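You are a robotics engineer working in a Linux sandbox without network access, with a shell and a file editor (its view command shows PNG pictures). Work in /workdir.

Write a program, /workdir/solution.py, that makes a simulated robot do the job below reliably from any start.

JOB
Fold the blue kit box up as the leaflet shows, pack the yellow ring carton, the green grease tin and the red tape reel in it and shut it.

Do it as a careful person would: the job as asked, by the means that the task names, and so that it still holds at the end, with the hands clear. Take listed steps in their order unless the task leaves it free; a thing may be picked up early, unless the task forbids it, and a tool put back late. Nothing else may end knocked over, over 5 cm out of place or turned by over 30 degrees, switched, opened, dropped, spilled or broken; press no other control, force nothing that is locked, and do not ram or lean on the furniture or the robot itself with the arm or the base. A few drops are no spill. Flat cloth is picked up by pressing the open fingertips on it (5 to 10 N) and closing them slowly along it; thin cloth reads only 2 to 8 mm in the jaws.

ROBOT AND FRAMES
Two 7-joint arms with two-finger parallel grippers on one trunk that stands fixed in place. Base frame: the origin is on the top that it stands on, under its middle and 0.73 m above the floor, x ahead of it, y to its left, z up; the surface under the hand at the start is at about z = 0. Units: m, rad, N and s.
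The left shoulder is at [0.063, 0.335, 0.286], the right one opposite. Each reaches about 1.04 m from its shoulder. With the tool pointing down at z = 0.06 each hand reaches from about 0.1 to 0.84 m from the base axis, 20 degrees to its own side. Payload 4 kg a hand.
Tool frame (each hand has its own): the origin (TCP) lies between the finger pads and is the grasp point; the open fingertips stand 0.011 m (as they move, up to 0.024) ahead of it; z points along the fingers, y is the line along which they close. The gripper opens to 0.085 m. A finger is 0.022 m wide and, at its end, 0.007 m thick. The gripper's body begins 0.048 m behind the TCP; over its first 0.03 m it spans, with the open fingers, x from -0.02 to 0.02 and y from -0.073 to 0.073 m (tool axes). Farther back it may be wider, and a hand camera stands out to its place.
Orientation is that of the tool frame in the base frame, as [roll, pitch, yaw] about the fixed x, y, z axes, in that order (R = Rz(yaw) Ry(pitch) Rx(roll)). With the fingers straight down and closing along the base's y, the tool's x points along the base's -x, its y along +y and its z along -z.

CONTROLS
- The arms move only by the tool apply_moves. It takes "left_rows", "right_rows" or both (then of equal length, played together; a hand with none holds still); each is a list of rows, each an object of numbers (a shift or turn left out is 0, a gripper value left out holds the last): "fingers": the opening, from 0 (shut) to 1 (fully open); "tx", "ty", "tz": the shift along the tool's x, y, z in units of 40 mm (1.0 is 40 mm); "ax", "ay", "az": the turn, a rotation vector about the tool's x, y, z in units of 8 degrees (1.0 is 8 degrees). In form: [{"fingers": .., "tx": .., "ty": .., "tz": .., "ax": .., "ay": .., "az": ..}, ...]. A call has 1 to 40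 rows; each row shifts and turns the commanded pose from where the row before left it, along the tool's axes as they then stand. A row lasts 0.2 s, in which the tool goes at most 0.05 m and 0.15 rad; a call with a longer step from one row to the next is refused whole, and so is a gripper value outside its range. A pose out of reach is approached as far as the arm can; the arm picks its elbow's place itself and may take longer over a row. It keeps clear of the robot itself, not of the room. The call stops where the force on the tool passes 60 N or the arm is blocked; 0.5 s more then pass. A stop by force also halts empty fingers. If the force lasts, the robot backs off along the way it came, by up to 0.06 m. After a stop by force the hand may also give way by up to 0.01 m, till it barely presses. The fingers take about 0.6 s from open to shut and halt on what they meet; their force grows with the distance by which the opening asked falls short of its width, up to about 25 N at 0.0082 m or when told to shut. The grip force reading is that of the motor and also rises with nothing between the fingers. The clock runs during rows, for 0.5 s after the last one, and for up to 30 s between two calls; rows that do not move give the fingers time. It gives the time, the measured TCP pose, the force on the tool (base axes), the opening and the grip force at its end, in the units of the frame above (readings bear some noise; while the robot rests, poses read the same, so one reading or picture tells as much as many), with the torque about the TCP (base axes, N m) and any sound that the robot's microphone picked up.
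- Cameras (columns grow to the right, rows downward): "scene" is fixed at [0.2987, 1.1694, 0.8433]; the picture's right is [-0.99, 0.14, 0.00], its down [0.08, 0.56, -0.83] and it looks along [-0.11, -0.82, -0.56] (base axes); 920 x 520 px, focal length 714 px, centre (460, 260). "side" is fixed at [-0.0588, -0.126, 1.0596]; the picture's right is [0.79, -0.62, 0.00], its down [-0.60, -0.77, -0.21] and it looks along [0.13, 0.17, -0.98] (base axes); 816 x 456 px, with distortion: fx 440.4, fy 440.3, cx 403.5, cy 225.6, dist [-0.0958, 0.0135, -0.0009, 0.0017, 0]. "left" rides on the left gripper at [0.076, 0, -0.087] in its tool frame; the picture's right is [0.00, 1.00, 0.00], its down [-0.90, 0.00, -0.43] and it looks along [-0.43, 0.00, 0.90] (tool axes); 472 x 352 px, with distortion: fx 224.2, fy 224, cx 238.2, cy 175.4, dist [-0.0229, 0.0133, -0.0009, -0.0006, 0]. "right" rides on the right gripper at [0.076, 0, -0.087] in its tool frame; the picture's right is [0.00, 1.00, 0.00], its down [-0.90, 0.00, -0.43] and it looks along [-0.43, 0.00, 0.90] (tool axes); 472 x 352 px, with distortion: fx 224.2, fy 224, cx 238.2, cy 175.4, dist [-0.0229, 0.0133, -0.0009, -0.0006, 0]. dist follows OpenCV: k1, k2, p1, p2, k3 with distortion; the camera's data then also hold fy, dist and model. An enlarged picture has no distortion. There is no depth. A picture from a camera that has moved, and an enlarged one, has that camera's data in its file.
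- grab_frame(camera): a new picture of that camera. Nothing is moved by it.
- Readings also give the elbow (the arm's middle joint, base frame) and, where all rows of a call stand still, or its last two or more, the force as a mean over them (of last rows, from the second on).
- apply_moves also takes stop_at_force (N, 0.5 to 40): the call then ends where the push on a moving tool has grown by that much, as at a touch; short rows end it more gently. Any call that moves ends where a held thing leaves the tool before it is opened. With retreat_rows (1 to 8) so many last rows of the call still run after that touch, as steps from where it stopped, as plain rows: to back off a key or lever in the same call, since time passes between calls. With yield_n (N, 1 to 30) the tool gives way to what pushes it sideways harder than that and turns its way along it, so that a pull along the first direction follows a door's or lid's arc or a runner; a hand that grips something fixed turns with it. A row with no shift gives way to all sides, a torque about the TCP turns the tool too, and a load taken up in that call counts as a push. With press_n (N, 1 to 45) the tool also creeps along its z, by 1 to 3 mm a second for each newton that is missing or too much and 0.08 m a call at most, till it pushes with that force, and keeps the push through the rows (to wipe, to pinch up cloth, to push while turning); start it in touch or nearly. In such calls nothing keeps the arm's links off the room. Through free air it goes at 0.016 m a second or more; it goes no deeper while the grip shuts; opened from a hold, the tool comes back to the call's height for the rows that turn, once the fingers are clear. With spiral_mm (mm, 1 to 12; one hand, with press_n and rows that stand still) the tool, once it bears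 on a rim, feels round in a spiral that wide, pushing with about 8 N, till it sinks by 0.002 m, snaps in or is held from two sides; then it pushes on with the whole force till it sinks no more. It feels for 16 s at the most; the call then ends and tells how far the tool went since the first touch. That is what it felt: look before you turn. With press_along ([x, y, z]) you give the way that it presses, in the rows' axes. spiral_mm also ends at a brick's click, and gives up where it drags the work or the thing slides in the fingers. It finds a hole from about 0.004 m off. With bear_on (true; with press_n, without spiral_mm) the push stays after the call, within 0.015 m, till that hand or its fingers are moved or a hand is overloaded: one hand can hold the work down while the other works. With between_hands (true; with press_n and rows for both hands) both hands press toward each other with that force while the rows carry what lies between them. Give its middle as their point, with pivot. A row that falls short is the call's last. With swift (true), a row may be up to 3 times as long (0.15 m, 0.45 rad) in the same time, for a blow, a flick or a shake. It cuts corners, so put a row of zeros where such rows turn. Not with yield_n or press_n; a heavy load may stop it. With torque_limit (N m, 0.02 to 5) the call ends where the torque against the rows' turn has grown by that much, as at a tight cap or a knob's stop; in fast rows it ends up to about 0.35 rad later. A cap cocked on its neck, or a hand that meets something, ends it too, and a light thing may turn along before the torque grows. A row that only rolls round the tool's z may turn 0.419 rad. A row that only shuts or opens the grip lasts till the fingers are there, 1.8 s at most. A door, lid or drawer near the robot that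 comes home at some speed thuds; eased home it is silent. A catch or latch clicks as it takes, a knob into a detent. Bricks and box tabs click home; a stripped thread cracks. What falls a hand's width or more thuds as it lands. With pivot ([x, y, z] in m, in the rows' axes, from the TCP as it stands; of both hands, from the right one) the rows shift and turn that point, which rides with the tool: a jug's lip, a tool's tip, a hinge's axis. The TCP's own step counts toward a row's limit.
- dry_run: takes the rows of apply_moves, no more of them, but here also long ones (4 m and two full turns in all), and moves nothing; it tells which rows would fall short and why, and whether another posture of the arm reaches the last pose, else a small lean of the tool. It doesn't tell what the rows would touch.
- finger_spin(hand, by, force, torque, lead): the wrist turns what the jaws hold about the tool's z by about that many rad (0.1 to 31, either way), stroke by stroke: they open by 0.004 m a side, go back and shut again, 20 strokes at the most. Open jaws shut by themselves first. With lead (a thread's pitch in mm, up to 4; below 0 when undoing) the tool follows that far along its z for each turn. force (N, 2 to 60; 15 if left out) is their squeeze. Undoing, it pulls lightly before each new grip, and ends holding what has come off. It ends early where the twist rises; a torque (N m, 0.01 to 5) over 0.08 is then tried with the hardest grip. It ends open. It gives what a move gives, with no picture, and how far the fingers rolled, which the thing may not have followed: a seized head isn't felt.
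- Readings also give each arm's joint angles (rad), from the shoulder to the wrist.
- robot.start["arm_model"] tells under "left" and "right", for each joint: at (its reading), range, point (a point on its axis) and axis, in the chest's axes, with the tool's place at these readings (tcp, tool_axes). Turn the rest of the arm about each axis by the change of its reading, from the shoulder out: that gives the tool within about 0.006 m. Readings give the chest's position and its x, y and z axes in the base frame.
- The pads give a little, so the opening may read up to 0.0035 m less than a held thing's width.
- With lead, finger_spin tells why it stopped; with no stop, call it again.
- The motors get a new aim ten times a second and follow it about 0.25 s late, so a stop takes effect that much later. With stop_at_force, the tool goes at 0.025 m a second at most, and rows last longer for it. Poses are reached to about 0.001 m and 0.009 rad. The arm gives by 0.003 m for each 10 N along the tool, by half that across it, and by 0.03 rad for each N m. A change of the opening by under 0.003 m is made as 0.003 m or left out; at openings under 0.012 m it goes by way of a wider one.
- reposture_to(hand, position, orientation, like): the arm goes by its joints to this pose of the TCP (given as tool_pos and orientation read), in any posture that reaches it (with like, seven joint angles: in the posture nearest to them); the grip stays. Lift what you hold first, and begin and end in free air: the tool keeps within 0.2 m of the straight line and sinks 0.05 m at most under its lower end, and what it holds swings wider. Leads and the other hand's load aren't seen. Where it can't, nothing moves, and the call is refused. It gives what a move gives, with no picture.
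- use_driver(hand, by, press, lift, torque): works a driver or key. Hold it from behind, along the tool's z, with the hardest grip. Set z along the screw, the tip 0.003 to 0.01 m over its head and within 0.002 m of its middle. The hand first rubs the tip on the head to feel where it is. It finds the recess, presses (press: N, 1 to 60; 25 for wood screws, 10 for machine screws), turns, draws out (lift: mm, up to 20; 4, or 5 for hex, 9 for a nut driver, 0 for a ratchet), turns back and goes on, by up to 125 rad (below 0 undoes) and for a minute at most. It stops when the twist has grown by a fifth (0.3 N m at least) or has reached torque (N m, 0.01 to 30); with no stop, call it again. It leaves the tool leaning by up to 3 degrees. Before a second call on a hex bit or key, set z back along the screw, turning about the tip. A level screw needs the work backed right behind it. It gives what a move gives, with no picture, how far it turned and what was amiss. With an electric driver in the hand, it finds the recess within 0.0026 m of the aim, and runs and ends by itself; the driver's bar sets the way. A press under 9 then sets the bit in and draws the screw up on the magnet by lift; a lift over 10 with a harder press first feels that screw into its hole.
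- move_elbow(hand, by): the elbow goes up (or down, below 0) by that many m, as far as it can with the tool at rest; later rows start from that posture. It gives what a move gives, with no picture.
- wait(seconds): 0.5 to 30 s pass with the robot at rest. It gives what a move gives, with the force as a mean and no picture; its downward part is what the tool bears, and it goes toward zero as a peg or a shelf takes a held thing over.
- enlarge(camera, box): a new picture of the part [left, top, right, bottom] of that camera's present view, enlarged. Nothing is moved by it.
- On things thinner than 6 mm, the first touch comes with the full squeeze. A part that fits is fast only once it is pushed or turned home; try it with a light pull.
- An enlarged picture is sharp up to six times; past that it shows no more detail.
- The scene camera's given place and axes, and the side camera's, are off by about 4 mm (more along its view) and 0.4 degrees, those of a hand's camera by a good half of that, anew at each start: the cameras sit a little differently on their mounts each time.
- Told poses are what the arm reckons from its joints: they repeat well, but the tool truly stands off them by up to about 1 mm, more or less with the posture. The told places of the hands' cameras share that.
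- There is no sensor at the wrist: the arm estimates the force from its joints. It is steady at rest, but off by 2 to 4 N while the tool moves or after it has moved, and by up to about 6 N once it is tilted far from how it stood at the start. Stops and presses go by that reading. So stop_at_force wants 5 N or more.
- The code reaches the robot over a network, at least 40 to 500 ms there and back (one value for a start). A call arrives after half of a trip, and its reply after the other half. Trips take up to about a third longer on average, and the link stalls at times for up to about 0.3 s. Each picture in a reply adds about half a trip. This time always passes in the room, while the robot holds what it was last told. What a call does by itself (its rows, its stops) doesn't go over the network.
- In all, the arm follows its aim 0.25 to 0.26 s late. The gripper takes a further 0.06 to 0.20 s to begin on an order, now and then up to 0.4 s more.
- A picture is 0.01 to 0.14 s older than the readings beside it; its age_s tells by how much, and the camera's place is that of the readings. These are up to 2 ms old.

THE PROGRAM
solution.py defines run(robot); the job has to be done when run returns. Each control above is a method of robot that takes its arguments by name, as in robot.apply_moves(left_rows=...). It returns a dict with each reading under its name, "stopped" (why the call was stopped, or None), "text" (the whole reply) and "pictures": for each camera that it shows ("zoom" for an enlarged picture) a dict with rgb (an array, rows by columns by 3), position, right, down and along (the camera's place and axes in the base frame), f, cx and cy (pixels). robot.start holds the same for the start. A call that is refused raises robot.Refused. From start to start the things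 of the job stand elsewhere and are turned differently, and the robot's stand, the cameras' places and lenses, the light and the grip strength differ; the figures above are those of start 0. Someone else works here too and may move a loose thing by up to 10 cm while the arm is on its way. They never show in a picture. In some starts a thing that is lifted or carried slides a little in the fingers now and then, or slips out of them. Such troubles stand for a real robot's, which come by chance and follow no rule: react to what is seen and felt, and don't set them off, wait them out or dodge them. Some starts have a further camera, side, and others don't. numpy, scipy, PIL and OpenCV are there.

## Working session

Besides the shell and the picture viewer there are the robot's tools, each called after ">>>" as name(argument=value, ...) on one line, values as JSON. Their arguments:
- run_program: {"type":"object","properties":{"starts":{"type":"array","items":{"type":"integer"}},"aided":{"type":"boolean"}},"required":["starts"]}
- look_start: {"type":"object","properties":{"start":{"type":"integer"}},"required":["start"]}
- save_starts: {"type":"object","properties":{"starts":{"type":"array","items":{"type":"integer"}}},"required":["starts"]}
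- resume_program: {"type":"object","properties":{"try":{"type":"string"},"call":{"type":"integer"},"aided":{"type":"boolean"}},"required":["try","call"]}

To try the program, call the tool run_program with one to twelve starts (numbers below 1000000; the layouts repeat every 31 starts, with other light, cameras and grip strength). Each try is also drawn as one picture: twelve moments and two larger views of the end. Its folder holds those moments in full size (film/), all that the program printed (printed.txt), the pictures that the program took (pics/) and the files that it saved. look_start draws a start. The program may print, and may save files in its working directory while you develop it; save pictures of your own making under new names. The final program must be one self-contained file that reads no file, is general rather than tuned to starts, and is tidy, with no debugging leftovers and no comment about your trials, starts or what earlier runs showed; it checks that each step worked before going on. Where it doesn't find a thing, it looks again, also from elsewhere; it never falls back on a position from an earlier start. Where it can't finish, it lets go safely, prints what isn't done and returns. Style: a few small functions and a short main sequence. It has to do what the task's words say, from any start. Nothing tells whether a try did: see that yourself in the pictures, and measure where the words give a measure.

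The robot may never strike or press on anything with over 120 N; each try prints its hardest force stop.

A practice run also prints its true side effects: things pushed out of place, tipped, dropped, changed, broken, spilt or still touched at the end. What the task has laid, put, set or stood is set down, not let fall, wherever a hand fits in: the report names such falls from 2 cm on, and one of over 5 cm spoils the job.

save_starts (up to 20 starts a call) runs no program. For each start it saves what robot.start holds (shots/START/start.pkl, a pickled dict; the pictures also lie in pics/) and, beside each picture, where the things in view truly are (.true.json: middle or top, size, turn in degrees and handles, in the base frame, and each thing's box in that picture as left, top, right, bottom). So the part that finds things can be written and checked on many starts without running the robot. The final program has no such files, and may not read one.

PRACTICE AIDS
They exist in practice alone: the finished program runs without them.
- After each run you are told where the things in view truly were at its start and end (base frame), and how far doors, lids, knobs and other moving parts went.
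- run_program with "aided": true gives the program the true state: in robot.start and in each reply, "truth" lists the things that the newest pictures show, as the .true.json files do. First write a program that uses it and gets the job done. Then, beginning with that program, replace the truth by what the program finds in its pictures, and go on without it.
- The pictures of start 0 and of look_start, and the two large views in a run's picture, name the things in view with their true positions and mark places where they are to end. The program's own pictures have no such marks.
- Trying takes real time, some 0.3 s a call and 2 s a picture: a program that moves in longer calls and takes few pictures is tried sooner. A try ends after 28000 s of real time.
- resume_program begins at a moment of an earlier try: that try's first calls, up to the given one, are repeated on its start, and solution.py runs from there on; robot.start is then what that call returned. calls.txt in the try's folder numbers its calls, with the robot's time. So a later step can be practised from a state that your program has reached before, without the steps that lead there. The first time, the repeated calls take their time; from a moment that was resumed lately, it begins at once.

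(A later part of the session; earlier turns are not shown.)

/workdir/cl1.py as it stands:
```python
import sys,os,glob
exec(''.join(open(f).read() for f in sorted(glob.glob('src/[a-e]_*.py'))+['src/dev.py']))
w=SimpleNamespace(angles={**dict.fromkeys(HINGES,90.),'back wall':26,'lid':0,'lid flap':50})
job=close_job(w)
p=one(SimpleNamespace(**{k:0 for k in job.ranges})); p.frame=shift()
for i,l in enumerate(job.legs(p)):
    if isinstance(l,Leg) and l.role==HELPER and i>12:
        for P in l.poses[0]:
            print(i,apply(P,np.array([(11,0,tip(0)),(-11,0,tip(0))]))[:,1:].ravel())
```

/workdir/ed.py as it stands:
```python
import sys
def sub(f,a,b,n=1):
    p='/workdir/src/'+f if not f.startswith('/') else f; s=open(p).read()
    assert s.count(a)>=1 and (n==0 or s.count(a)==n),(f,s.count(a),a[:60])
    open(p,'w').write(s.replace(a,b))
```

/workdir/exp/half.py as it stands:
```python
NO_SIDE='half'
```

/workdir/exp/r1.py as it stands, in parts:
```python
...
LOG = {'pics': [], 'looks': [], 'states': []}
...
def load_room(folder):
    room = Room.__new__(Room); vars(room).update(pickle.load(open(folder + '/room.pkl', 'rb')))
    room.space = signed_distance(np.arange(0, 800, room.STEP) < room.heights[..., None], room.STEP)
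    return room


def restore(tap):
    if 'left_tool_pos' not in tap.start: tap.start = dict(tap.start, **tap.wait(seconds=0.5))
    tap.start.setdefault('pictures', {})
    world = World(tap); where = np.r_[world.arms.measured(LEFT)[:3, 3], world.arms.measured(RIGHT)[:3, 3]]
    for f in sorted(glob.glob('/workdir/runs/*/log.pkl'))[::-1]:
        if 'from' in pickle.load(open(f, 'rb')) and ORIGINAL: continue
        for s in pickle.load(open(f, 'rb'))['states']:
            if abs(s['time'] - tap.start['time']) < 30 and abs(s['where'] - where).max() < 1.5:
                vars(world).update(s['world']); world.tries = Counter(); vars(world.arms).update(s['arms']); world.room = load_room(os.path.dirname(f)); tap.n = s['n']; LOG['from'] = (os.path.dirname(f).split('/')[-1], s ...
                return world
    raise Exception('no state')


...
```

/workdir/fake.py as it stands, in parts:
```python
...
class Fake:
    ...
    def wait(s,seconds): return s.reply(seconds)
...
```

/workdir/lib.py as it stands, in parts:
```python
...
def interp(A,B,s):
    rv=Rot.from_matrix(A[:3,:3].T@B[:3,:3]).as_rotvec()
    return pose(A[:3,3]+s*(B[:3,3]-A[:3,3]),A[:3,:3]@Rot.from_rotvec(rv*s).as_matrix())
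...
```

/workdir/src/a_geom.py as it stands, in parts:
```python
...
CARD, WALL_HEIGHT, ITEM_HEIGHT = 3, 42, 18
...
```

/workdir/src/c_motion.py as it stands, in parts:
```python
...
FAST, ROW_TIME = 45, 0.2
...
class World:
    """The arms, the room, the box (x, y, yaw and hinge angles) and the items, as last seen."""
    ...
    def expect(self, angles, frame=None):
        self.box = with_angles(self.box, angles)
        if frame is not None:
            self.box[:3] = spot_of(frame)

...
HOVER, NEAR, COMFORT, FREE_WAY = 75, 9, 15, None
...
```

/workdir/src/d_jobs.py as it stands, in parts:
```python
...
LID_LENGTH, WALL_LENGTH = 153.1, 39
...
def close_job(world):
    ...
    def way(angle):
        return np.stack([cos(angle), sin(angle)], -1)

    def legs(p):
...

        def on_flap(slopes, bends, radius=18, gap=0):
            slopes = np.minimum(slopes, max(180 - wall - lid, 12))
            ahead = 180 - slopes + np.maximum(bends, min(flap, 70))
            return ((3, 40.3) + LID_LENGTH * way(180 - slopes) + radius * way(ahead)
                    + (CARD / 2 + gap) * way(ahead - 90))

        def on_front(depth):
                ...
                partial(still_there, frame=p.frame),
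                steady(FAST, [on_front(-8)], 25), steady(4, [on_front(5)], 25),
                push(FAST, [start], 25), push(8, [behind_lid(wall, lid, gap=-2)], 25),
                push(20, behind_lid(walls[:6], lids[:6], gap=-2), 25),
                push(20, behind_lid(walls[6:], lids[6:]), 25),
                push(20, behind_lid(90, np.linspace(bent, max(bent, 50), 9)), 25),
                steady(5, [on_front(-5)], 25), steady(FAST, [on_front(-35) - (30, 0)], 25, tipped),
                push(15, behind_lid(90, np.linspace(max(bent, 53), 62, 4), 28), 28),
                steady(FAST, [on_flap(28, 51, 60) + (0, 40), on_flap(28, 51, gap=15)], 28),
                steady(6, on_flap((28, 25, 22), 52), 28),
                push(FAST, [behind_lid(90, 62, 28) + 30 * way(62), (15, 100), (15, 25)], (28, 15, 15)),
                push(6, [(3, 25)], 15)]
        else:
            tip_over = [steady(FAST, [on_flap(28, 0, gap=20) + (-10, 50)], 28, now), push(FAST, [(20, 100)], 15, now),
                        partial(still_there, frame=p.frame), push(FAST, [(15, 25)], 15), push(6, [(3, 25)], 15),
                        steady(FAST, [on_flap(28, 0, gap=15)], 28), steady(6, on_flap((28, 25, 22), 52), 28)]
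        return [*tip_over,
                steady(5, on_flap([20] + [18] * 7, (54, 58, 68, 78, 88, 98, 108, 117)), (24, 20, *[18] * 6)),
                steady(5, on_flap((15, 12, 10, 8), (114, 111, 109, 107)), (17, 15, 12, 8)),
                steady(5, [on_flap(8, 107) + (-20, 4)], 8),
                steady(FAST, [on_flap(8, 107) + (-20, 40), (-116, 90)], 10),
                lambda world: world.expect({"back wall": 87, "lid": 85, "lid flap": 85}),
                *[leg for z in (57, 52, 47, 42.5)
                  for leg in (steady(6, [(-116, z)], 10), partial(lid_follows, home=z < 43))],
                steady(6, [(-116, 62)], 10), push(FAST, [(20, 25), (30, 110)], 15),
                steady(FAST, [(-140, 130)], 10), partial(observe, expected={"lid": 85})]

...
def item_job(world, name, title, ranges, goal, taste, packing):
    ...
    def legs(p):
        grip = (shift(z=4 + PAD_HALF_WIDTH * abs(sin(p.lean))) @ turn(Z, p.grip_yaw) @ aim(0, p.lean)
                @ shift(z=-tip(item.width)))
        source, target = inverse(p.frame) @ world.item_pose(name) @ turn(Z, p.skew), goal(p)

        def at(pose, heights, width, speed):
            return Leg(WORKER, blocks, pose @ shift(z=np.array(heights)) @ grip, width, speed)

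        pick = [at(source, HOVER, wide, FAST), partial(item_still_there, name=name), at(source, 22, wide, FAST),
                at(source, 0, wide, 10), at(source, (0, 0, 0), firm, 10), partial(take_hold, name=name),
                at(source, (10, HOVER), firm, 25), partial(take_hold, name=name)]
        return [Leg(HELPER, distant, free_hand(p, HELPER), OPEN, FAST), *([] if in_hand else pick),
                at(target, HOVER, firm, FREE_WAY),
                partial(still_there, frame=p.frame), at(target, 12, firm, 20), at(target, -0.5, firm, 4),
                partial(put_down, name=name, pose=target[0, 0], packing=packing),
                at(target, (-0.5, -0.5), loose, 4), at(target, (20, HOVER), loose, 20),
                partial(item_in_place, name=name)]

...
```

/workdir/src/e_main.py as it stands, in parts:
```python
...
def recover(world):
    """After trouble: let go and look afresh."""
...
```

>>> resume_program(try="103_start116", call=388, aided=true)

```text
start 116: the program ran to its end; ended at 848 s after 40 calls; force stops 0; side effects: none; picture: runs/106_start116/film.png
truly, at the start (base frame, m): blue kit box middle [0.25, -0.25, 0.002], turned -121.0 degrees; yellow ring carton middle [0.099, -0.049, 0.009], turned 67.0 degrees; blue kit box inside top [0.251, -0.251, 0.003], turned -121.0 degrees; green grease tin middle [0.6, -0.377, 0.009], turned -82.0 degrees; red tape reel middle [0.325, -0.593, 0.009], turned 67.0 degrees; leaflet middle [0.448, -0.094, 0.133], turned -34.0 degrees; blue kit box lid flap middle [0.496, -0.401, 0.002], turned to 0.0 degrees (shut 90.0, open 0.0); blue kit box right lid wing middle [0.372, -0.433, 0.002], turned to 0.0 degrees (shut 90.0, open 0.0); blue kit box lid middle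 [0.418, -0.353, 0.002], turned to 0.0 degrees (shut 90.0, open 0.0); blue kit box left side middle [0.303, -0.164, 0.002], turned to 0.0 degrees (shut 90.0, open 0.0); blue kit box left back ear middle [0.388, -0.217, 0.002], turned to 0.0 degrees (shut 90.0, open 0.0); blue kit box right back ear middle [0.283, -0.389, 0.002], turned to 0.0 degrees (shut 90.0, open 0.0); blue kit box left front ear middle [0.215, -0.111, 0.002], turned to 0.0 degrees (shut 90.0, open 0.0); blue kit box left lid wing middle [0.468, -0.277, 0.002], turned to 0.0 degrees (shut 90.0, open 0.0); blue kit box back wall middle [0.336, -0.303, 0.002], turned to -0.0 degrees (shut 90.0, open 0.0); blue kit box front wall middle [0.163, -0.198, 0.002], turned to -0.0 degrees (shut 90.0, open 0.0)
truly, at the end (base frame, m): blue kit box middle [0.243, -0.253, 0.002], turned -132.0 degrees; yellow ring carton middle [0.266, -0.282, 0.012], turned -132.0 degrees; blue kit box inside top [0.244, -0.254, 0.003], turned -132.0 degrees; green grease tin middle [0.234, -0.221, 0.012], turned -40.0 degrees; red tape reel middle [0.191, -0.265, 0.012], turned 101.0 degrees; blue kit box wall top middle [0.184, -0.201, 0.04], turned to 93.3 degrees (shut 90.0, open 0.0); blue kit box back wall middle [0.304, -0.308, 0.021], turned to 86.9 degrees (shut 90.0, open 0.0); blue kit box lid flap middle [0.19, -0.206, 0.022], turned to 85.1 degrees (shut 90.0, open 0.0); blue kit box front wall middle [0.181, -0.199, 0.021], turned to 89.2 degrees (shut 90.0, open 0.0); blue kit box inner wall middle [0.187, -0.203, 0.021], turned to 85.7 degrees (shut 90.0, open 0.0); blue kit box left back ear middle [0.341, -0.261, 0.021], turned to 89.2 degrees (shut 90.0, open 0.0); blue kit box lid middle [0.248, -0.258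, 0.039], turned to 94.2 degrees (shut 90.0, open 0.0); blue kit box right lid wing middle [0.196, -0.313, 0.024], turned to 96.2 degrees (shut 90.0, open 0.0); blue kit box left lid wing middle [0.296, -0.2, 0.024], turned to 96.1 degrees (shut 90.0, open 0.0); blue kit box right side middle [0.188, -0.314, 0.021], turned to 90.3 degrees (shut 90.0, open 0.0); blue kit box left side middle [0.297, -0.192, 0.021], turned to 89.5 degrees (shut 90.0, open 0.0)
truly, parts that move: blue kit box lid flap turns from 90 (shut) to 0 (open) degrees: 0 at the start, 0 to 96.9 on the way, 85.1 at the end; blue kit box right lid wing turns from 90 (shut) to 0 (open) degrees: 0 at the start, 0 to 96.2 on the way, 96.2 at the end; blue kit box lid turns from 90 (shut) to 0 (open) degrees: 0 at the start, -0.3 to 94.2 on the way, 94.2 at the end; blue kit box left side turns from 90 (shut) to 0 (open) degrees: 0 at the start, 0 to 89.5 on the way, 89.5 at the end; blue kit box left back ear turns from 90 (shut) to 0 (open) degrees: 0 at the start, 0 to 90 on the way, 89.2 at the end; blue kit box right back ear turns from 90 (shut) to 0 (open) degrees: 0 at the start, 0 to 90.1 on the way, 89.3 at the end; blue kit box left front ear turns from 90 (shut) to 0 (open) degrees: 0 at the start, 0 to 89.5 on the way, 89.5 at the end; blue kit box left lid wing turns from 90 (shut) to 0 (open) degrees: 0 at the start, 0 to 97 on the way, 96.1 at the end
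[388] shut R0/0
  16 bw=91 l=67 lf=56 llw=97 rlw=96 tip[-86.6  83. ] box[-1.  1.]-0 F[2 0 0]e[0 1 0] F[0 4 2]e[ 0 -1  0]
  17 bw=84 l=77 lf=97 llw=97 rlw=96 tip[-67.5  58.2] box[-1.  3.]1 F[2 4 0]e[0 3 0] F[-2 -3  1]e[ 1 -2  0]
  18 bw=85 l=80 lf=97 llw=97 rlw=96 tip[-68.6  50.2] box[-1.  3.]1 F[2 4 0]e[0 3 0] F[-2 -2  2]e[ 1 -2 -1]
  19 bw=85 l=82 lf=95 llw=96 rlw=96 tip[-70.1  43.1] box[-1.  3.]1 F[2 4 0]e[0 3 0] F[-2 -2  3]e[ 1 -2  0]
  20 bw=86 l=84 lf=94 llw=96 rlw=96 tip[-71.   37.3] box[-1.  3.]-0 F[ 2  4 -1]e[0 2 0] F[-2 -1  2]e[ 0 -2  0]
  21 bw=86 l=86 lf=92 llw=96 rlw=96 tip[-71.9  32. ] box[-1.  3.]-0 F[2 4 0]e[0 2 0] F[-3 -2  1]e[ 0 -2  0]
  22 bw=86 l=86 lf=89 llw=96 rlw=96 tip[-73.6  33.1] box[-2.  1.]-0 F[ 2  0 -1]e[0 1 0] F[-3  2  1]e[ 1  0 -1]
  23 bw=86 l=86 lf=89 llw=96 rlw=96 tip[-73.6  33.1] box[-2.  1.]-0 F[ 2  0 -1]e[0 1 0] F[-1  2 -1]e[0 0 0]
  25 bw=86 l=89 lf=88 llw=96 rlw=96 tip[-73.3  22.7] box[-2.  1.]-0 F[ 2  0 -1]e[0 1 0] F[-1  0  1]e[1 0 0]
  27 bw=86 l=91 lf=88 llw=96 rlw=96 tip[-73.1  17.3] box[-2.  1.]-0 F[ 2  0 -1]e[0 1 0] F[-2  1  0]e[1 0 0]
  29 bw=87 l=93 lf=86 llw=96 rlw=96 tip[-72.9  11.6] box[-2.  1.]-0 F[ 2  0 -1]e[0 1 0] F[-1  2 -1]e[1 0 0]
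  31 bw=87 l=94 lf=85 llw=96 rlw=96 tip[-72.8   7.1] box[-2.  1.]-0 F[ 2  0 -1]e[0 1 0] F[-2  2 -1]e[ 1 -1  0]
  33 bw=87 l=94 lf=85 llw=96 rlw=96 tip[-72.8   7.1] box[-2.  1.]-0 F[ 2  0 -1]e[0 1 0] F[-1  1 -2]e[ 0 -1  0]
  34 bw=87 l=94 lf=85 llw=96 rlw=96 tip[-72.8   7.1] box[-2.  1.]-0 F[ 1  0 -1]e[0 1 0] F[-1  2 -2]e[ 1 -1  0]
  35 bw=87 l=94 lf=85 llw=96 rlw=96 tip[-72.8   7.1] box[-2.  1.]-0 F[ 1  0 -1]e[0 0 0] F[-1  4  1]e[0 0 0]>94   end 847s cpu 2
```

```bash
cd /workdir; python - <<'EOF'
import sys; sys.path.insert(0, '/workdir')
from ed import sub
sub('d_jobs.py', '''        def on_flap(slopes, bends, radius=18, gap=0):
            slopes = np.minimum(slopes, max(180 - wall - lid, 12))
            ahead = 180 - slopes + np.maximum(bends, min(flap, 70))
            return ((3, 40.3) + LID_LENGTH * way(180 - slopes) + radius * way(ahead)
                    + (CARD / 2 + gap) * way(ahead - 90))
''', '''        def on_flap(slopes, bends, gap=0):
            """Points on the flap's outside; the arms give as it is bent, which is made up for."""
            slopes = np.minimum(slopes, max(180 - wall - lid, 12))
            ahead = 180 - slopes + np.maximum(bends, min(flap, 70))
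            give = np.interp(bends, (60, 100), (0, 3))[..., None]
            return ((3, 40.3) + LID_LENGTH * way(180 - slopes) + 18 * way(ahead)
                    + (CARD / 2 + gap - give) * way(ahead - 90))
''')
sub('d_jobs.py', '''[on_flap(28, 51, 60) + (0, 40), on_flap(28, 51, gap=15)]''', '''[on_flap(28, 51) + (-41, 24), on_flap(28, 51, gap=15)]''')
EOF
python cl1.py | head -3; ./mk2 exp/r1.py exp/x0.py exp/x6.py exp/z3.py
```

```text
13 [-128.1  120.2 -108.6  130.5]
13 [-92.9 110.  -73.5 120.3]
14 [-87.   95.9 -67.5 106.2]
```

>>> resume_program(try="103_start116", call=388, aided=true)

```text
start 116: the program ran to its end; ended at 848 s after 40 calls; force stops 0; side effects: none; picture: runs/107_start116/film.png
truly, at the start (base frame, m): blue kit box middle [0.25, -0.25, 0.002], turned -121.0 degrees; yellow ring carton middle [0.099, -0.049, 0.009], turned 67.0 degrees; blue kit box inside top [0.251, -0.251, 0.003], turned -121.0 degrees; green grease tin middle [0.6, -0.377, 0.009], turned -82.0 degrees; red tape reel middle [0.325, -0.593, 0.009], turned 67.0 degrees; leaflet middle [0.448, -0.094, 0.133], turned -34.0 degrees; blue kit box lid flap middle [0.496, -0.401, 0.002], turned to 0.0 degrees (shut 90.0, open 0.0); blue kit box right lid wing middle [0.372, -0.433, 0.002], turned to 0.0 degrees (shut 90.0, open 0.0); blue kit box lid middle [0.418, -0.353, 0.002], turned to 0.0 degrees (shut 90.0, open 0.0); blue kit box left side middle [0.303, -0.164, 0.002], turned to 0.0 degrees (shut 90.0, open 0.0); blue kit box left back ear middle [0.388, -0.217, 0.002], turned to 0.0 degrees (shut 90.0, open 0.0); blue kit box right back ear middle [0.283, -0.389, 0.002], turned to 0.0 degrees (shut 90.0, open 0.0); blue kit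 box left front ear middle [0.215, -0.111, 0.002], turned to 0.0 degrees (shut 90.0, open 0.0); blue kit box left lid wing middle [0.468, -0.277, 0.002], turned to 0.0 degrees (shut 90.0, open 0.0); blue kit box back wall middle [0.336, -0.303, 0.002], turned to -0.0 degrees (shut 90.0, open 0.0); blue kit box front wall middle [0.163, -0.198, 0.002], turned to -0.0 degrees (shut 90.0, open 0.0)
truly, at the end (base frame, m): blue kit box middle [0.242, -0.254, 0.002], turned -132.0 degrees; yellow ring carton middle [0.265, -0.283, 0.012], turned -131.0 degrees; blue kit box inside top [0.243, -0.255, 0.003], turned -132.0 degrees; green grease tin middle [0.233, -0.222, 0.012], turned -40.0 degrees; red tape reel middle [0.19, -0.265, 0.012], turned 101.0 degrees; blue kit box wall top middle [0.183, -0.201, 0.04], turned to 93.3 degrees (shut 90.0, open 0.0); blue kit box back wall middle [0.303, -0.309, 0.021], turned to 86.9 degrees (shut 90.0, open 0.0); blue kit box lid flap middle [0.189, -0.207, 0.022], turned to 85.0 degrees (shut 90.0, open 0.0); blue kit box front wall middle [0.18, -0.199, 0.021], turned to 89.2 degrees (shut 90.0, open 0.0); blue kit box inner wall middle [0.186, -0.204, 0.021], turned to 85.6 degrees (shut 90.0, open 0.0); blue kit box left back ear middle [0.34, -0.261, 0.021], turned to 89.2 degrees (shut 90.0, open 0.0); blue kit box lid middle [0.247, -0.258, 0.039], turned to 94.3 degrees (shut 90.0, open 0.0); blue kit box right lid wing middle [0.195, -0.313, 0.024], turned to 96.2 degrees (shut 90.0, open 0.0); blue kit box left lid wing middle [0.295, -0.2, 0.024], turned to 96.2 degrees (shut 90.0, open 0.0); blue kit box right side middle [0.187, -0.314, 0.021], turned to 90.3 degrees (shut 90.0, open 0.0); blue kit box left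 side middle [0.296, -0.193, 0.021], turned to 89.4 degrees (shut 90.0, open 0.0)
truly, parts that move: blue kit box lid flap turns from 90 (shut) to 0 (open) degrees: 0 at the start, 0 to 105.4 on the way, 85 at the end; blue kit box right lid wing turns from 90 (shut) to 0 (open) degrees: 0 at the start, 0 to 96.2 on the way, 96.2 at the end; blue kit box lid turns from 90 (shut) to 0 (open) degrees: 0 at the start, -0.3 to 94.3 on the way, 94.3 at the end; blue kit box left side turns from 90 (shut) to 0 (open) degrees: 0 at the start, 0 to 89.5 on the way, 89.4 at the end; blue kit box left back ear turns from 90 (shut) to 0 (open) degrees: 0 at the start, 0 to 90 on the way, 89.2 at the end; blue kit box right back ear turns from 90 (shut) to 0 (open) degrees: 0 at the start, 0 to 90.1 on the way, 89.3 at the end; blue kit box left front ear turns from 90 (shut) to 0 (open) degrees: 0 at the start, 0 to 89.5 on the way, 89.5 at the end; blue kit box left lid wing turns from 90 (shut) to 0 (open) degrees: 0 at the start, 0 to 97 on the way, 96.2 at the end
[388] shut R0/0
  16 bw=91 l=67 lf=56 llw=97 rlw=96 tip[-86.4  82.6] box[-0.  1.]1 F[1 0 0]e[0 1 0] F[0 4 2]e[ 0 -1  0]
  17 bw=84 l=77 lf=105 llw=97 rlw=96 tip[-63.   57.4] box[1. 3.]1 F[2 4 0]e[0 3 0] F[-1 -3  1]e[ 1 -3 -1]
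  18 bw=85 l=80 lf=105 llw=97 rlw=96 tip[-64.   50.1] box[1. 3.]1 F[2 4 0]e[0 3 0] F[-2 -2  2]e[ 1 -2  0]
  19 bw=85 l=82 lf=103 llw=96 rlw=96 tip[-65.7  42.1] box[-1.  3.]1 F[2 4 0]e[0 3 0] F[-2 -2  2]e[ 0 -2 -1]
  20 bw=86 l=84 lf=102 llw=96 rlw=96 tip[-66.5  36.9] box[-0.  2.]1 F[3 3 0]e[0 2 0] F[-2 -2  2]e[ 1 -2  0]
  21 bw=86 l=86 lf=101 llw=96 rlw=96 tip[-67.   31.6] box[-0.  2.]1 F[3 3 0]e[0 2 0] F[-2 -3  2]e[ 1 -2 -1]
  22 bw=86 l=85 lf=89 llw=96 rlw=96 tip[-73.6  34.2] box[-0.  1.]-0 F[2 0 0]e[0 0 0] F[-3  1  0]e[1 0 0]
  23 bw=86 l=85 lf=89 llw=96 rlw=96 tip[-73.6  34.2] box[-0.  1.]-0 F[2 0 0]e[0 1 0] F[-1  2 -1]e[0 0 0]
  25 bw=86 l=89 lf=88 llw=96 rlw=96 tip[-73.3  22.7] box[-0.  1.]-0 F[2 0 0]e[0 0 0] F[0 1 0]e[1 0 0]
  27 bw=86 l=91 lf=88 llw=96 rlw=96 tip[-73.1  17.3] box[-0.  1.]-0 F[2 0 0]e[0 0 0] F[-2  1  1]e[ 0 -1  0]
  29 bw=87 l=93 lf=86 llw=96 rlw=96 tip[-72.9  11.6] box[-0.  1.]-0 F[2 0 0]e[0 0 0] F[-2  2 -1]e[ 1  0 -1]
  31 bw=87 l=94 lf=85 llw=96 rlw=96 tip[-72.7   6.8] box[-0.  1.]-0 F[2 0 0]e[0 0 0] F[-2  2  0]e[1 0 0]
  33 bw=87 l=94 lf=85 llw=96 rlw=96 tip[-72.8   6.8] box[-0.  1.]-0 F[2 0 0]e[0 0 0] F[-1  2 -2]e[0 0 0]
  34 bw=87 l=94 lf=85 llw=96 rlw=96 tip[-72.8   6.8] box[-0.  1.]-0 F[ 2  0 -1]e[0 0 0] F[-1  1 -2]e[0 0 0]
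  35 bw=87 l=94 lf=85 llw=96 rlw=96 tip[-72.8   6.8] box[-0.  1.]-0 F[ 2  0 -1]e[0 0 0] F[-1  4  1]e[ 1 -1  0]>94   end 847s cpu 2
```

>>> resume_program(try="103_start106", call=339, aided=true)

```text
start 106: the program ran to its end; ended at 833 s after 41 calls; force stops 0; side effects: none; picture: runs/108_start106/film.png
truly, at the start (base frame, m): blue kit box middle [0.146, -0.13, 0.002], turned 173.0 degrees; yellow ring carton middle [0.074, 0.09, 0.009], turned 177.0 degrees; blue kit box inside top [0.146, -0.132, 0.003], turned 173.0 degrees; green grease tin middle [0.164, -0.601, 0.009], turned 61.0 degrees; red tape reel middle [0.316, -0.479, 0.009], turned -43.0 degrees; leaflet middle [0.44, -0.191, 0.133], turned -98.0 degrees; blue kit box left front ear middle [0.259, -0.04, 0.002], turned to 0.0 degrees (shut 90.0, open 0.0); blue kit box left side middle [0.247, -0.142, 0.002], turned to 0.0 degrees (shut 90.0, open 0.0); blue kit box left back ear middle [0.235, -0.242, 0.002], turned to 0.0 degrees (shut 90.0, open 0.0); blue kit box front wall middle [0.158, -0.029, 0.002], turned to -0.0 degrees (shut 90.0, open 0.0); blue kit box wall top middle [0.161, -0.007, 0.002], turned to 0.0 degrees (shut 90.0, open 0.0); blue kit box inner wall middle [0.164, 0.016, 0.002], turned to 0.0 degrees (shut 90.0, open 0.0); blue kit box left lid wing middle [0.214, -0.339, 0.002], turned to 0.0 degrees (shut 90.0, open 0.0); blue kit box back wall middle [0.134, -0.231, 0.002], turned to -0.0 degrees (shut 90.0, open 0.0)
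truly, at the end (base frame, m): blue kit box middle [0.272, 0.186, 0.002], turned 180.0 degrees; yellow ring carton middle [0.262, 0.148, 0.012], turned 180.0 degrees; blue kit box inside top [0.272, 0.185, 0.003], turned 180.0 degrees; green grease tin middle [0.295, 0.207, 0.012], turned -47.0 degrees; red tape reel middle [0.234, 0.215, 0.012], turned -25.0 degrees; blue kit box wall top middle [0.273, 0.265, 0.04], turned to 94.6 degrees (shut 90.0, open 0.0); blue kit box back wall middle [0.272, 0.104, 0.021], turned to 86.9 degrees (shut 90.0, open 0.0); blue kit box lid flap middle [0.273, 0.257, 0.022], turned to 85.1 degrees (shut 90.0, open 0.0); blue kit box left back ear middle [0.331, 0.108, 0.021], turned to 89.3 degrees (shut 90.0, open 0.0); blue kit box front wall middle [0.273, 0.268, 0.021], turned to 89.3 degrees (shut 90.0, open 0.0); blue kit box inner wall middle [0.273, 0.261, 0.021], turned to 84.4 degrees (shut 90.0, open 0.0); blue kit box lid middle [0.272, 0.179, 0.039], turned to 94.2 degrees (shut 90.0, open 0.0); blue kit box right back ear middle [0.214, 0.108, 0.02], turned to 89.4 degrees (shut 90.0, open 0.0); blue kit box left front ear middle [0.33, 0.265, 0.021], turned to 89.5 degrees (shut 90.0, open 0.0); blue kit box right front ear middle [0.216, 0.265, 0.02], turned to 89.5 degrees (shut 90.0, open 0.0); blue kit box left lid wing middle [0.348, 0.181, 0.024], turned to 96.9 degrees (shut 90.0, open 0.0)
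truly, parts that move: blue kit box left front ear turns from 90 (shut) to 0 (open) degrees: 0 at the start, -39.4 to 92.4 on the way, 89.5 at the end; blue kit box left side turns from 90 (shut) to 0 (open) degrees: 0 at the start, 0 to 145.1 on the way, 90.6 at the end; blue kit box left back ear turns from 90 (shut) to 0 (open) degrees: 0 at the start, -39.4 to 89.9 on the way, 89.3 at the end; blue kit box front wall turns from 90 (shut) to 0 (open) degrees: -0 at the start, -0 to 90.8 on the way, 89.3 at the end; blue kit box wall top turns from 90 (shut) to 0 (open) degrees: 0 at the start, 0 to 94.9 on the way, 94.6 at the end; blue kit box inner wall turns from 90 (shut) to 0 (open) degrees: 0 at the start, 0 to 99.7 on the way, 84.4 at the end; blue kit box left lid wing turns from 90 (shut) to 0 (open) degrees: 0 at the start, 0 to 168.6 on the way, 96.9 at the end; blue kit box back wall turns from 90 (shut) to 0 (open) degrees: -0 at the start, -0.3 to 90.5 on the way, 86.9 at the end
[339] shut R0/0 (drift 116 short 1 @341)
  16 bw=90 l=67 lf=58 llw=97 rlw=94? tip[-86.1  81.8] box[-1.  2.]1 F[1 0 2]e[-1  0  0] F[-1  0  1]e[0 0 0]
  17 bw=84 l=77 lf=109 llw=97 rlw=94? tip[-60.7  59.3] box[-1.  2.]-0 F[0 6 3]e[-1  2  0] F[ 0 -6  2]e[-1 -2  1]
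  18 bw=85 l=79 lf=110 llw=97 rlw=94? tip[-61.2  51.7] box[-1.  2.]-0 F[0 5 3]e[-1  2  0] F[ 0 -6  0]e[ 0 -1  1]
  19 bw=85 l=82 lf=109 llw=97 rlw=94? tip[-62.4  43.5] box[-1.  2.]1 F[0 4 3]e[-1  2  0] F[-1 -6  2]e[ 0 -1  0]
  20 bw=86 l=84 lf=109 llw=97 rlw=94? tip[-62.8  38.8] box[-1.  2.]1 F[0 4 3]e[-1  2  0] F[ 0 -5  4]e[0 0 1]
  21 bw=86 l=85 lf=107 llw=97 rlw=94? tip[-64.   33.6] box[-1.  2.]1 F[0 4 3]e[-1  2  0] F[ 0 -5  1]e[ 0 -1  1]
  22 bw=86 l=85 lf=89 llw=97 rlw=94? tip[-73.7  35.6] box[ 0. -0.]1 F[1 0 2]e[0 0 0] F[0 0 0]e[0 0 0]
  23 bw=86 l=85 lf=89 llw=97 rlw=94? tip[-73.7  35.6] box[ 0. -0.]1 F[1 0 2]e[0 0 0] F[0 0 2]e[1 0 0]
  25 bw=86 l=89 lf=88 llw=97 rlw=94? tip[-73.2  22.2] box[ 0. -0.]1 F[1 0 2]e[0 0 0] F[ 0 -1  2]e[0 0 0]
  27 bw=86 l=91 lf=88 llw=97 rlw=94? tip[-73.1  17.6] box[ 0. -0.]1 F[1 0 2]e[0 0 0] F[0 0 2]e[1 0 1]
  29 bw=87 l=93 lf=86 llw=97 rlw=94? tip[-72.9  11.4] box[ 0. -0.]1 F[1 0 2]e[0 0 0] F[2 0 2]e[1 0 0]
  31 bw=87 l=94 lf=85 llw=97 rlw=94? tip[-72.8   7.1] box[ 0. -0.]1 F[1 0 2]e[0 0 0] F[1 0 3]e[1 0 1]
  33 bw=87 l=94 lf=85 llw=97 rlw=94? tip[-72.8   7.1] box[ 0. -0.]1 F[1 0 2]e[0 0 0] F[-1 -1 -1]e[0 0 0]
  34 bw=87? l=94 lf=85 llw=97 rlw=94 tip[-72.8   7.1] box[ 0. -0.]1 F[1 0 2]e[-1  0  0] F[ 0 -1 -1]e[0 0 0]
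  35 bw=87 l=94 lf=85 llw=97 rlw=94? tip[-72.8   7.1] box[ 0. -0.]1 F[1 0 2]e[-1  0  0] F[1 1 1]e[0 0 1]>94   end 833s cpu 3
```

```bash
cd /workdir; python - <<'EOF'
import sys; sys.path.insert(0, '/workdir')
from ed import sub
sub('d_jobs.py', '+ 18 * way(ahead)', '+ 17 * way(ahead)')
sub('d_jobs.py', '''on_flap((15, 12, 10, 8), (114, 111, 109, 107)), (17, 15, 12, 8)),
                steady(5, [on_flap(8, 107) + (-20, 4)], 8),
                steady(FAST, [on_flap(8, 107) + (-20, 40), (-116, 90)], 10),''', '''on_flap((15, 12, 10, 7.6), (114, 111, 109, 107)), (17, 15, 12, 8)),
                steady(5, on_flap(7.6, 107) + [(-10, 0), (-22, 4)], 8),
                steady(FAST, [on_flap(7.6, 107) + (-22, 40), (-116, 90)], 10),''')
EOF
cat > exp/z4.py <<'EOF'
# go on from the middle of a logged job: world from the state at STATE, arms as they stand
STATE = ('103_start116', 388)
def restore(tap):
    if 'left_tool_pos' not in tap.start: tap.start = dict(tap.start, **tap.wait(seconds=0.5))
    tap.start.setdefault('pictures', {})
    world = World(tap); s = [s for s in pickle.load(open(f'/workdir/runs/{STATE[0]}/log.pkl', 'rb'))['states'] if s['n'] == STATE[1]][-1]
    vars(world).update(s['world']); world.tries = Counter(); world.arms.clicks = s['arms']['clicks']; world.room = load_room('/workdir/runs/' + STATE[0]); LOG['from'] = STATE
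    world.worker = -1; world.expect({"back wall": 87, "lid": 85, "lid flap": 85}); recover(world); print(world.box)
    return world
EOF
./mk2 exp/r1.py exp/z4.py
```

```text
(no output)
```

>>> resume_program(try="103_start116", call=399, aided=true)

```text
start 116: the program ran to its end; ended at 889 s after 29 calls; force stops 0; side effects: none; picture: runs/109_start116/film.png
truly, at the start (base frame, m): blue kit box middle [0.25, -0.25, 0.002], turned -121.0 degrees; yellow ring carton middle [0.099, -0.049, 0.009], turned 67.0 degrees; blue kit box inside top [0.251, -0.251, 0.003], turned -121.0 degrees; green grease tin middle [0.6, -0.377, 0.009], turned -82.0 degrees; red tape reel middle [0.325, -0.593, 0.009], turned 67.0 degrees; leaflet middle [0.448, -0.094, 0.133], turned -34.0 degrees; blue kit box lid flap middle [0.496, -0.401, 0.002], turned to 0.0 degrees (shut 90.0, open 0.0); blue kit box right lid wing middle [0.372, -0.433, 0.002], turned to 0.0 degrees (shut 90.0, open 0.0); blue kit box lid middle [0.418, -0.353, 0.002], turned to 0.0 degrees (shut 90.0, open 0.0); blue kit box left side middle [0.303, -0.164, 0.002], turned to 0.0 degrees (shut 90.0, open 0.0); blue kit box left back ear middle [0.388, -0.217, 0.002], turned to 0.0 degrees (shut 90.0, open 0.0); blue kit box right back ear middle [0.283, -0.389, 0.002], turned to 0.0 degrees (shut 90.0, open 0.0); blue kit box left front ear middle [0.215, -0.111, 0.002], turned to 0.0 degrees (shut 90.0, open 0.0); blue kit box left lid wing middle [0.468, -0.277, 0.002], turned to 0.0 degrees (shut 90.0, open 0.0); blue kit box back wall middle [0.336, -0.303, 0.002], turned to -0.0 degrees (shut 90.0, open 0.0); blue kit box front wall middle [0.163, -0.198, 0.002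], turned to -0.0 degrees (shut 90.0, open 0.0)
truly, at the end (base frame, m): blue kit box inside top [0.255, -0.244, 0.003], turned -134.0 degrees; red tape reel middle [0.202, -0.252, 0.012], turned 100.0 degrees; blue kit box back wall middle [0.314, -0.299, 0.021], turned to 86.9 degrees (shut 90.0, open 0.0); blue kit box right lid wing middle [0.205, -0.3, 0.025], turned to 96.1 degrees (shut 90.0, open 0.0); blue kit box right side middle [0.198, -0.301, 0.021], turned to 90.2 degrees (shut 90.0, open 0.0); blue kit box lid middle [0.259, -0.247, 0.039], turned to 94.1 degrees (shut 90.0, open 0.0); white wheel adapter middle [-0.074, 0.209, 0.03], turned 25.0 degrees
truly, parts that move: blue kit box lid flap turns from 90 (shut) to 0 (open) degrees: 0 at the start, 0 to 88.7 on the way, 85.2 at the end; blue kit box right lid wing turns from 90 (shut) to 0 (open) degrees: 0 at the start, 0 to 96.2 on the way, 96.1 at the end; blue kit box lid turns from 90 (shut) to 0 (open) degrees: 0 at the start, -0.3 to 94.1 on the way, 94.1 at the end; blue kit box left side turns from 90 (shut) to 0 (open) degrees: 0 at the start, 0 to 89.6 on the way, 89.6 at the end; blue kit box left back ear turns from 90 (shut) to 0 (open) degrees: 0 at the start, 0 to 89.8 on the way, 89.1 at the end; blue kit box right back ear turns from 90 (shut) to 0 (open) degrees: 0 at the start, 0 to 89.7 on the way, 89.2 at the end; blue kit box left front ear turns from 90 (shut) to 0 (open) degrees: 0 at the start, 0 to 89.6 on the way, 89.5 at the end; blue kit box left lid wing turns from 90 (shut) to 0 (open) degrees: 0 at the start, 0 to 97 on the way, 95.8 at the end
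 (drift 29 short 18 @3) !LOST x 240/254,y -255/-243,yaw -131/-134;[ 253.9 -243.5 -133.5   90.4   90.8   90.1   86.6   82.8   85.    90.2   90.2   89.8   96.7   92.6   88.8   88.    96.5]
[13] shut R2/16>94   The box is folded, packed and shut.
end 889s cpu 11
```

```bash
cd /workdir; python - <<'EOF'
import sys; sys.path.insert(0, '/workdir')
from ed import sub
sub('d_jobs.py', '''                at(target, HOVER, firm, FREE_WAY),
                partial(still_there, frame=p.frame), at(target, 12, firm, 20), at(target, -0.5, firm, 4),
''', '''                at(target, HOVER, firm, FREE_WAY), *[partial(still_there, frame=p.frame)] * packing,
                at(target, 12, firm, 20), at(target, -0.5, firm, 4),
''')
EOF
./mk2 exp/r1.py exp/half.py; timeout 500 python t4.py 23
```

```text
23 sim 451 cpu 45 move:L2/16[259, -369, -116] ls:L5/10 move:L1/15[342, -396, -123] rs:R10/3 lfe:L2/16 rbe:R3/17 lbe:R8/9 move:R1/15[374, -369, -146] rfe:L11/2 move:R1/17[288, -295, -137] fw:L5/8 rlw:R11/3 llw:R14/7 lf:R7/14 raise:R3/16 set:L20/7 pack:L1/19 pack:R6/6 pack:R2/16 shut:R3/15
```

>>> run_program(starts=[124,128,130,132,135,117,118,120,121,122,123,147], aided=true)

```text
start 124: the program ran to its end; ended at 722 s after 340 calls; force stops 0; side effects: none; picture: runs/110_start124/film.png
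truly, at the start (base frame, m): blue kit box middle [0.215, 0.14, 0.002], turned -178.0 degrees; yellow ring carton middle [0.239, 0.406, 0.009], turned 128.0 degrees; blue kit box inside top [0.215, 0.138, 0.003], turned -178.0 degrees; green grease tin middle [0.045, -0.195, 0.009], turned 107.0 degrees; red tape reel middle [0.17, -0.266, 0.009], turned 55.0 degrees; leaflet middle [0.489, 0.033, 0.133], turned -87.0 degrees; blue kit box left lid wing middle [0.313, -0.057, 0.002], turned to 0.0 degrees (shut 90.0, open 0.0); blue kit box left back ear middle [0.319, 0.042, 0.002], turned to 0.0 degrees (shut 90.0, open 0.0); blue kit box lid middle [0.221, -0.057, 0.002], turned to 0.0 degrees (shut 90.0, open 0.0); blue kit box back wall middle [0.218, 0.039, 0.002], turned to -0.0 degrees (shut 90.0, open 0.0); blue kit box lid flap middle [0.224, -0.149, 0.002], turned to 0.0 degrees (shut 90.0, open 0.0); blue kit box left side middle [0.316, 0.143, 0.002], turned to 0.0 degrees (shut 90.0, open 0.0); blue kit box left front ear middle [0.313, 0.245, 0.002], turned to 0.0 degrees (shut 90.0, open 0.0); blue kit box right lid wing middle [0.13, -0.063, 0.002], turned to 0.0 degrees (shut 90.0, open 0.0); blue kit box right back ear middle [0.118, 0.037, 0.002], turned to 0.0 degrees (shut 90.0, open 0.0); blue kit box inner wall middle [0.211, 0.287, 0.002], turned to 0.0 degrees (shut 90.0, open 0.0)
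truly, at the end (base frame, m): blue kit box middle [0.281, 0.016, 0.002], turned -176.0 degrees; yellow ring carton middle [0.277, -0.024, 0.012], turned -176.0 degrees; blue kit box inside top [0.281, 0.014, 0.003], turned -176.0 degrees; green grease tin middle [0.303, 0.043, 0.012], turned 32.0 degrees; red tape reel middle [0.245, 0.04, 0.012], turned -116.0 degrees; blue kit box wall top middle [0.276, 0.094, 0.04], turned to 93.5 degrees (shut 90.0, open 0.0); leaflet middle [0.489, 0.033, 0.133], turned -87.0 degrees; blue kit box front wall middle [0.276, 0.097, 0.021], turned to 89.2 degrees (shut 90.0, open 0.0)
truly, parts that move: blue kit box left lid wing turns from 90 (shut) to 0 (open) degrees: 0 at the start, 0 to 156.3 on the way, 92.1 at the end; blue kit box left back ear turns from 90 (shut) to 0 (open) degrees: 0 at the start, -41 to 91.3 on the way, 89.3 at the end; blue kit box lid turns from 90 (shut) to 0 (open) degrees: 0 at the start, -0.4 to 94.1 on the way, 94.1 at the end; blue kit box back wall turns from 90 (shut) to 0 (open) degrees: -0 at the start, -0.2 to 90.6 on the way, 86.8 at the end; blue kit box lid flap turns from 90 (shut) to 0 (open) degrees: 0 at the start, 0 to 95.5 on the way, 85.2 at the end; blue kit box left side turns from 90 (shut) to 0 (open) degrees: 0 at the start, 0 to 148.6 on the way, 90.7 at the end; blue kit box left front ear turns from 90 (shut) to 0 (open) degrees: 0 at the start, -41 to 92.9 on the way, 89.5 at the end; blue kit box right lid wing turns from 90 (shut) to 0 (open) degrees: 0 at the start, 0 to 164 on the way, 93.8 at the end
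[25] rs R5/10>89   [43] ls L8/3>90   [62] lbe L4/7>91,90   [74] lfe R8/11>86,90   [92] rbe R16/0>90,90   [107] rfe R20/-1>88,90   [119] set reel L8/15 [134] move L1/15 [141] fw L5/7>89,94,85  clicks2 [166] llw R13/4>92   [194] move R2/15 [202] rlw L9/6>94 mv6  [225] move L1/15 [233] lf R4/14>50   [253] raise R1/15>26,-0   [265] pack carton L11/11 [281] pack tin L4/8 [295] pack reel L5/3 [314] move L1/29 [321] shut R5/10>94   The box is folded, packed and shut.
end 722s cpu 105

start 128: the program ran to its end; ended at 747 s after 356 calls; force stops 0; side effects: none; picture: runs/110_start128/film.png
truly, at the start (base frame, m): blue kit box middle [0.208, 0.163, 0.002], turned 149.0 degrees; yellow ring carton middle [0.288, 0.408, 0.009], turned -109.0 degrees; blue kit box inside top [0.207, 0.162, 0.003], turned 149.0 degrees; green grease tin middle [0.261, -0.333, 0.009], turned 90.0 degrees; red tape reel middle [0.042, -0.203, 0.009], turned -18.0 degrees; leaflet middle [0.502, 0.205, 0.133], turned -86.0 degrees; blue kit box left back ear middle [0.242, 0.025, 0.002], turned to 0.0 degrees (shut 90.0, open 0.0); blue kit box left lid wing middle [0.183, -0.055, 0.002], turned to 0.0 degrees (shut 90.0, open 0.0); blue kit box left side middle [0.294, 0.111, 0.002], turned to 0.0 degrees (shut 90.0, open 0.0); blue kit box inner wall middle [0.283, 0.289, 0.002], turned to 0.0 degrees (shut 90.0, open 0.0); blue kit box left front ear middle [0.347, 0.199, 0.002], turned to 0.0 degrees (shut 90.0, open 0.0); blue kit box wall top middle [0.271, 0.27, 0.002], turned to 0.0 degrees (shut 90.0, open 0.0); white wheel adapter middle [0.295, 0.7, 0.03], turned -20.0 degrees; blue kit box front wall middle [0.26, 0.25, 0.002], turned to -0.0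 degrees (shut 90.0, open 0.0)
truly, at the end (base frame, m): blue kit box middle [0.306, 0.009, 0.002], turned -167.0 degrees; yellow ring carton middle [0.314, -0.03, 0.012], turned -167.0 degrees; blue kit box inside top [0.307, 0.007, 0.003], turned -167.0 degrees; green grease tin middle [0.327, 0.048, 0.012], turned -82.0 degrees; red tape reel middle [0.274, 0.022, 0.012], turned 10.0 degrees; leaflet middle [0.502, 0.205, 0.133], turned -86.0 degrees; blue kit box wall top middle [0.289, 0.085, 0.041], turned to 91.1 degrees (shut 90.0, open 0.0); blue kit box back wall middle [0.325, -0.072, 0.021], turned to 86.9 degrees (shut 90.0, open 0.0); blue kit box left front ear middle [0.345, 0.098, 0.021], turned to 89.5 degrees (shut 90.0, open 0.0); blue kit box right back ear middle [0.266, -0.081, 0.021], turned to 89.2 degrees (shut 90.0, open 0.0)
truly, parts that move: blue kit box left back ear turns from 90 (shut) to 0 (open) degrees: 0 at the start, -16.9 to 89.9 on the way, 89.3 at the end; blue kit box left lid wing turns from 90 (shut) to 0 (open) degrees: 0 at the start, 0 to 163.4 on the way, 98.5 at the end; blue kit box left side turns from 90 (shut) to 0 (open) degrees: 0 at the start, 0 to 142.5 on the way, 89.2 at the end; blue kit box inner wall turns from 90 (shut) to 0 (open) degrees: 0 at the start, 0 to 97.2 on the way, 87.9 at the end; blue kit box left front ear turns from 90 (shut) to 0 (open) degrees: 0 at the start, -16.9 to 97.8 on the way, 89.5 at the end; blue kit box wall top turns from 90 (shut) to 0 (open) degrees: 0 at the start, 0 to 91.2 on the way, 91.1 at the end; blue kit box front wall turns from 90 (shut) to 0 (open) degrees: -0 at the start, -0 to 90.8 on the way, 89.2 at the end; blue kit box back wall turns from 90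 (shut) to 0 (open) degrees: -0 at the start, -0.2 to 90.5 on the way, 86.9 at the end
[25] ls L5/7>84   [44] move L0/22 [51] rs R4/11>90   [70] lfe L3/14>86,84   [82] lbe L8/2>89,84   [98] rbe R9/6>89,90   [113] rfe R9/6>85,90   [126] move L2/16 [135] fw L6/6>50,55,46  clicks0 [162] fw L0/15>89,91,88  clicks2 [179] llw R18/-1>8 mv6  [202] llw R11/7>99   [223] move R2/12 [231] rlw R7/5>98   [249] lf R8/9>48   [268] raise R1/16>24,-0   [282] pack carton L2/16 [296] pack tin L2/12 [312] pack reel L9/8 [329] move R7/6 [337] shut R8/3 ! l 85/94;>94   The box is folded, packed and shut.
end 746s cpu 111

start 130: the program ran to its end; ended at 938 s after 414 calls; force stops 0; side effects: none; picture: runs/110_start130/film.png
truly, at the start (base frame, m): blue kit box middle [0.198, 0.189, 0.002], turned 170.0 degrees; yellow ring carton middle [0.278, 0.418, 0.009], turned -8.0 degrees; blue kit box inside top [0.198, 0.187, 0.003], turned 170.0 degrees; green grease tin middle [0.269, -0.265, 0.009], turned 58.0 degrees; red tape reel middle [0.139, -0.178, 0.009], turned 111.0 degrees; leaflet middle [0.508, 0.114, 0.133], turned -95.0 degrees; blue kit box left back ear middle [0.28, 0.072, 0.002], turned to 0.0 degrees (shut 90.0, open 0.0); blue kit box left lid wing middle [0.253, -0.024, 0.002], turned to 0.0 degrees (shut 90.0, open 0.0); blue kit box left side middle [0.298, 0.171, 0.002], turned to 0.0 degrees (shut 90.0, open 0.0); blue kit box back wall middle [0.18, 0.089, 0.002], turned to -0.0 degrees (shut 90.0, open 0.0); blue kit box lid middle [0.163, -0.005, 0.002], turned to 0.0 degrees (shut 90.0, open 0.0); blue kit box left front ear middle [0.315, 0.272, 0.002], turned to 0.0 degrees (shut 90.0, open 0.0); blue kit box lid flap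 middle [0.147, -0.096, 0.002], turned to 0.0 degrees (shut 90.0, open 0.0); blue kit box inner wall middle [0.224, 0.333, 0.002], turned to 0.0 degrees (shut 90.0, open 0.0); blue kit box wall top middle [0.22, 0.311, 0.002], turned to 0.0 degrees (shut 90.0, open 0.0); blue kit box front wall middle [0.216, 0.288, 0.002], turned to -0.0 degrees (shut 90.0, open 0.0)
truly, at the end (base frame, m): blue kit box middle [0.278, 0.024, 0.002], turned 176.0 degrees; yellow ring carton middle [0.273, -0.011, 0.012], turned -2.0 degrees; blue kit box inside top [0.278, 0.022, 0.003], turned 176.0 degrees; green grease tin middle [0.303, 0.038, 0.012], turned -9.0 degrees; red tape reel middle [0.24, 0.065, 0.012], turned 9.0 degrees; blue kit box lid flap middle [0.274, -0.033, 0.19], turned to 35.7 degrees (shut 90.0, open 0.0); blue kit box lid middle [0.272, -0.063, 0.106], turned to 53.4 degrees (shut 90.0, open 0.0); blue kit box wall top middle [0.283, 0.102, 0.04], turned to 94.1 degrees (shut 90.0, open 0.0); blue kit box left lid wing middle [0.349, -0.053, 0.105], turned to 95.4 degrees (shut 90.0, open 0.0); blue kit box right lid wing middle [0.197, -0.044, 0.105], turned to 93.6 degrees (shut 90.0, open 0.0); blue kit box inner wall middle [0.283, 0.098, 0.021], turned to 84.9 degrees (shut 90.0, open 0.0); blue kit box back wall middle [0.272, -0.07, 0.017], turned to 51.0 degrees (shut 90.0, open 0.0); blue kit box front wall middle [0.283, 0.105, 0.021], turned to 89.3 degrees (shut 90.0, open 0.0); blue kit box left front ear middle [0.339, 0.098, 0.02], turned to 89.5 degrees (shut 90.0, open 0.0); blue kit box left side middle [0.359, 0.019, 0.021], turned to 92.0 degrees (shut 90.0, open 0.0); blue kit box right front ear middle [0.226, 0.106, 0.02], turned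 to 89.5 degrees (shut 90.0, open 0.0)
truly, parts that move: blue kit box left back ear turns from 90 (shut) to 0 (open) degrees: 0 at the start, -41.1 to 90 on the way, 89.7 at the end; blue kit box left lid wing turns from 90 (shut) to 0 (open) degrees: 0 at the start, 0 to 167.1 on the way, 95.4 at the end; blue kit box left side turns from 90 (shut) to 0 (open) degrees: 0 at the start, 0 to 149 on the way, 92 at the end; blue kit box back wall turns from 90 (shut) to 0 (open) degrees: -0 at the start, -0.3 to 90.5 on the way, 51 at the end; blue kit box lid turns from 90 (shut) to 0 (open) degrees: 0 at the start, -0.7 to 92.2 on the way, 53.4 at the end; blue kit box left front ear turns from 90 (shut) to 0 (open) degrees: 0 at the start, -41.1 to 91.1 on the way, 89.5 at the end; blue kit box lid flap turns from 90 (shut) to 0 (open) degrees: 0 at the start, -7.7 to 78.7 on the way, 35.7 at the end; blue kit box inner wall turns from 90 (shut) to 0 (open) degrees: 0 at the start, 0 to 99.9 on the way, 84.9 at the end
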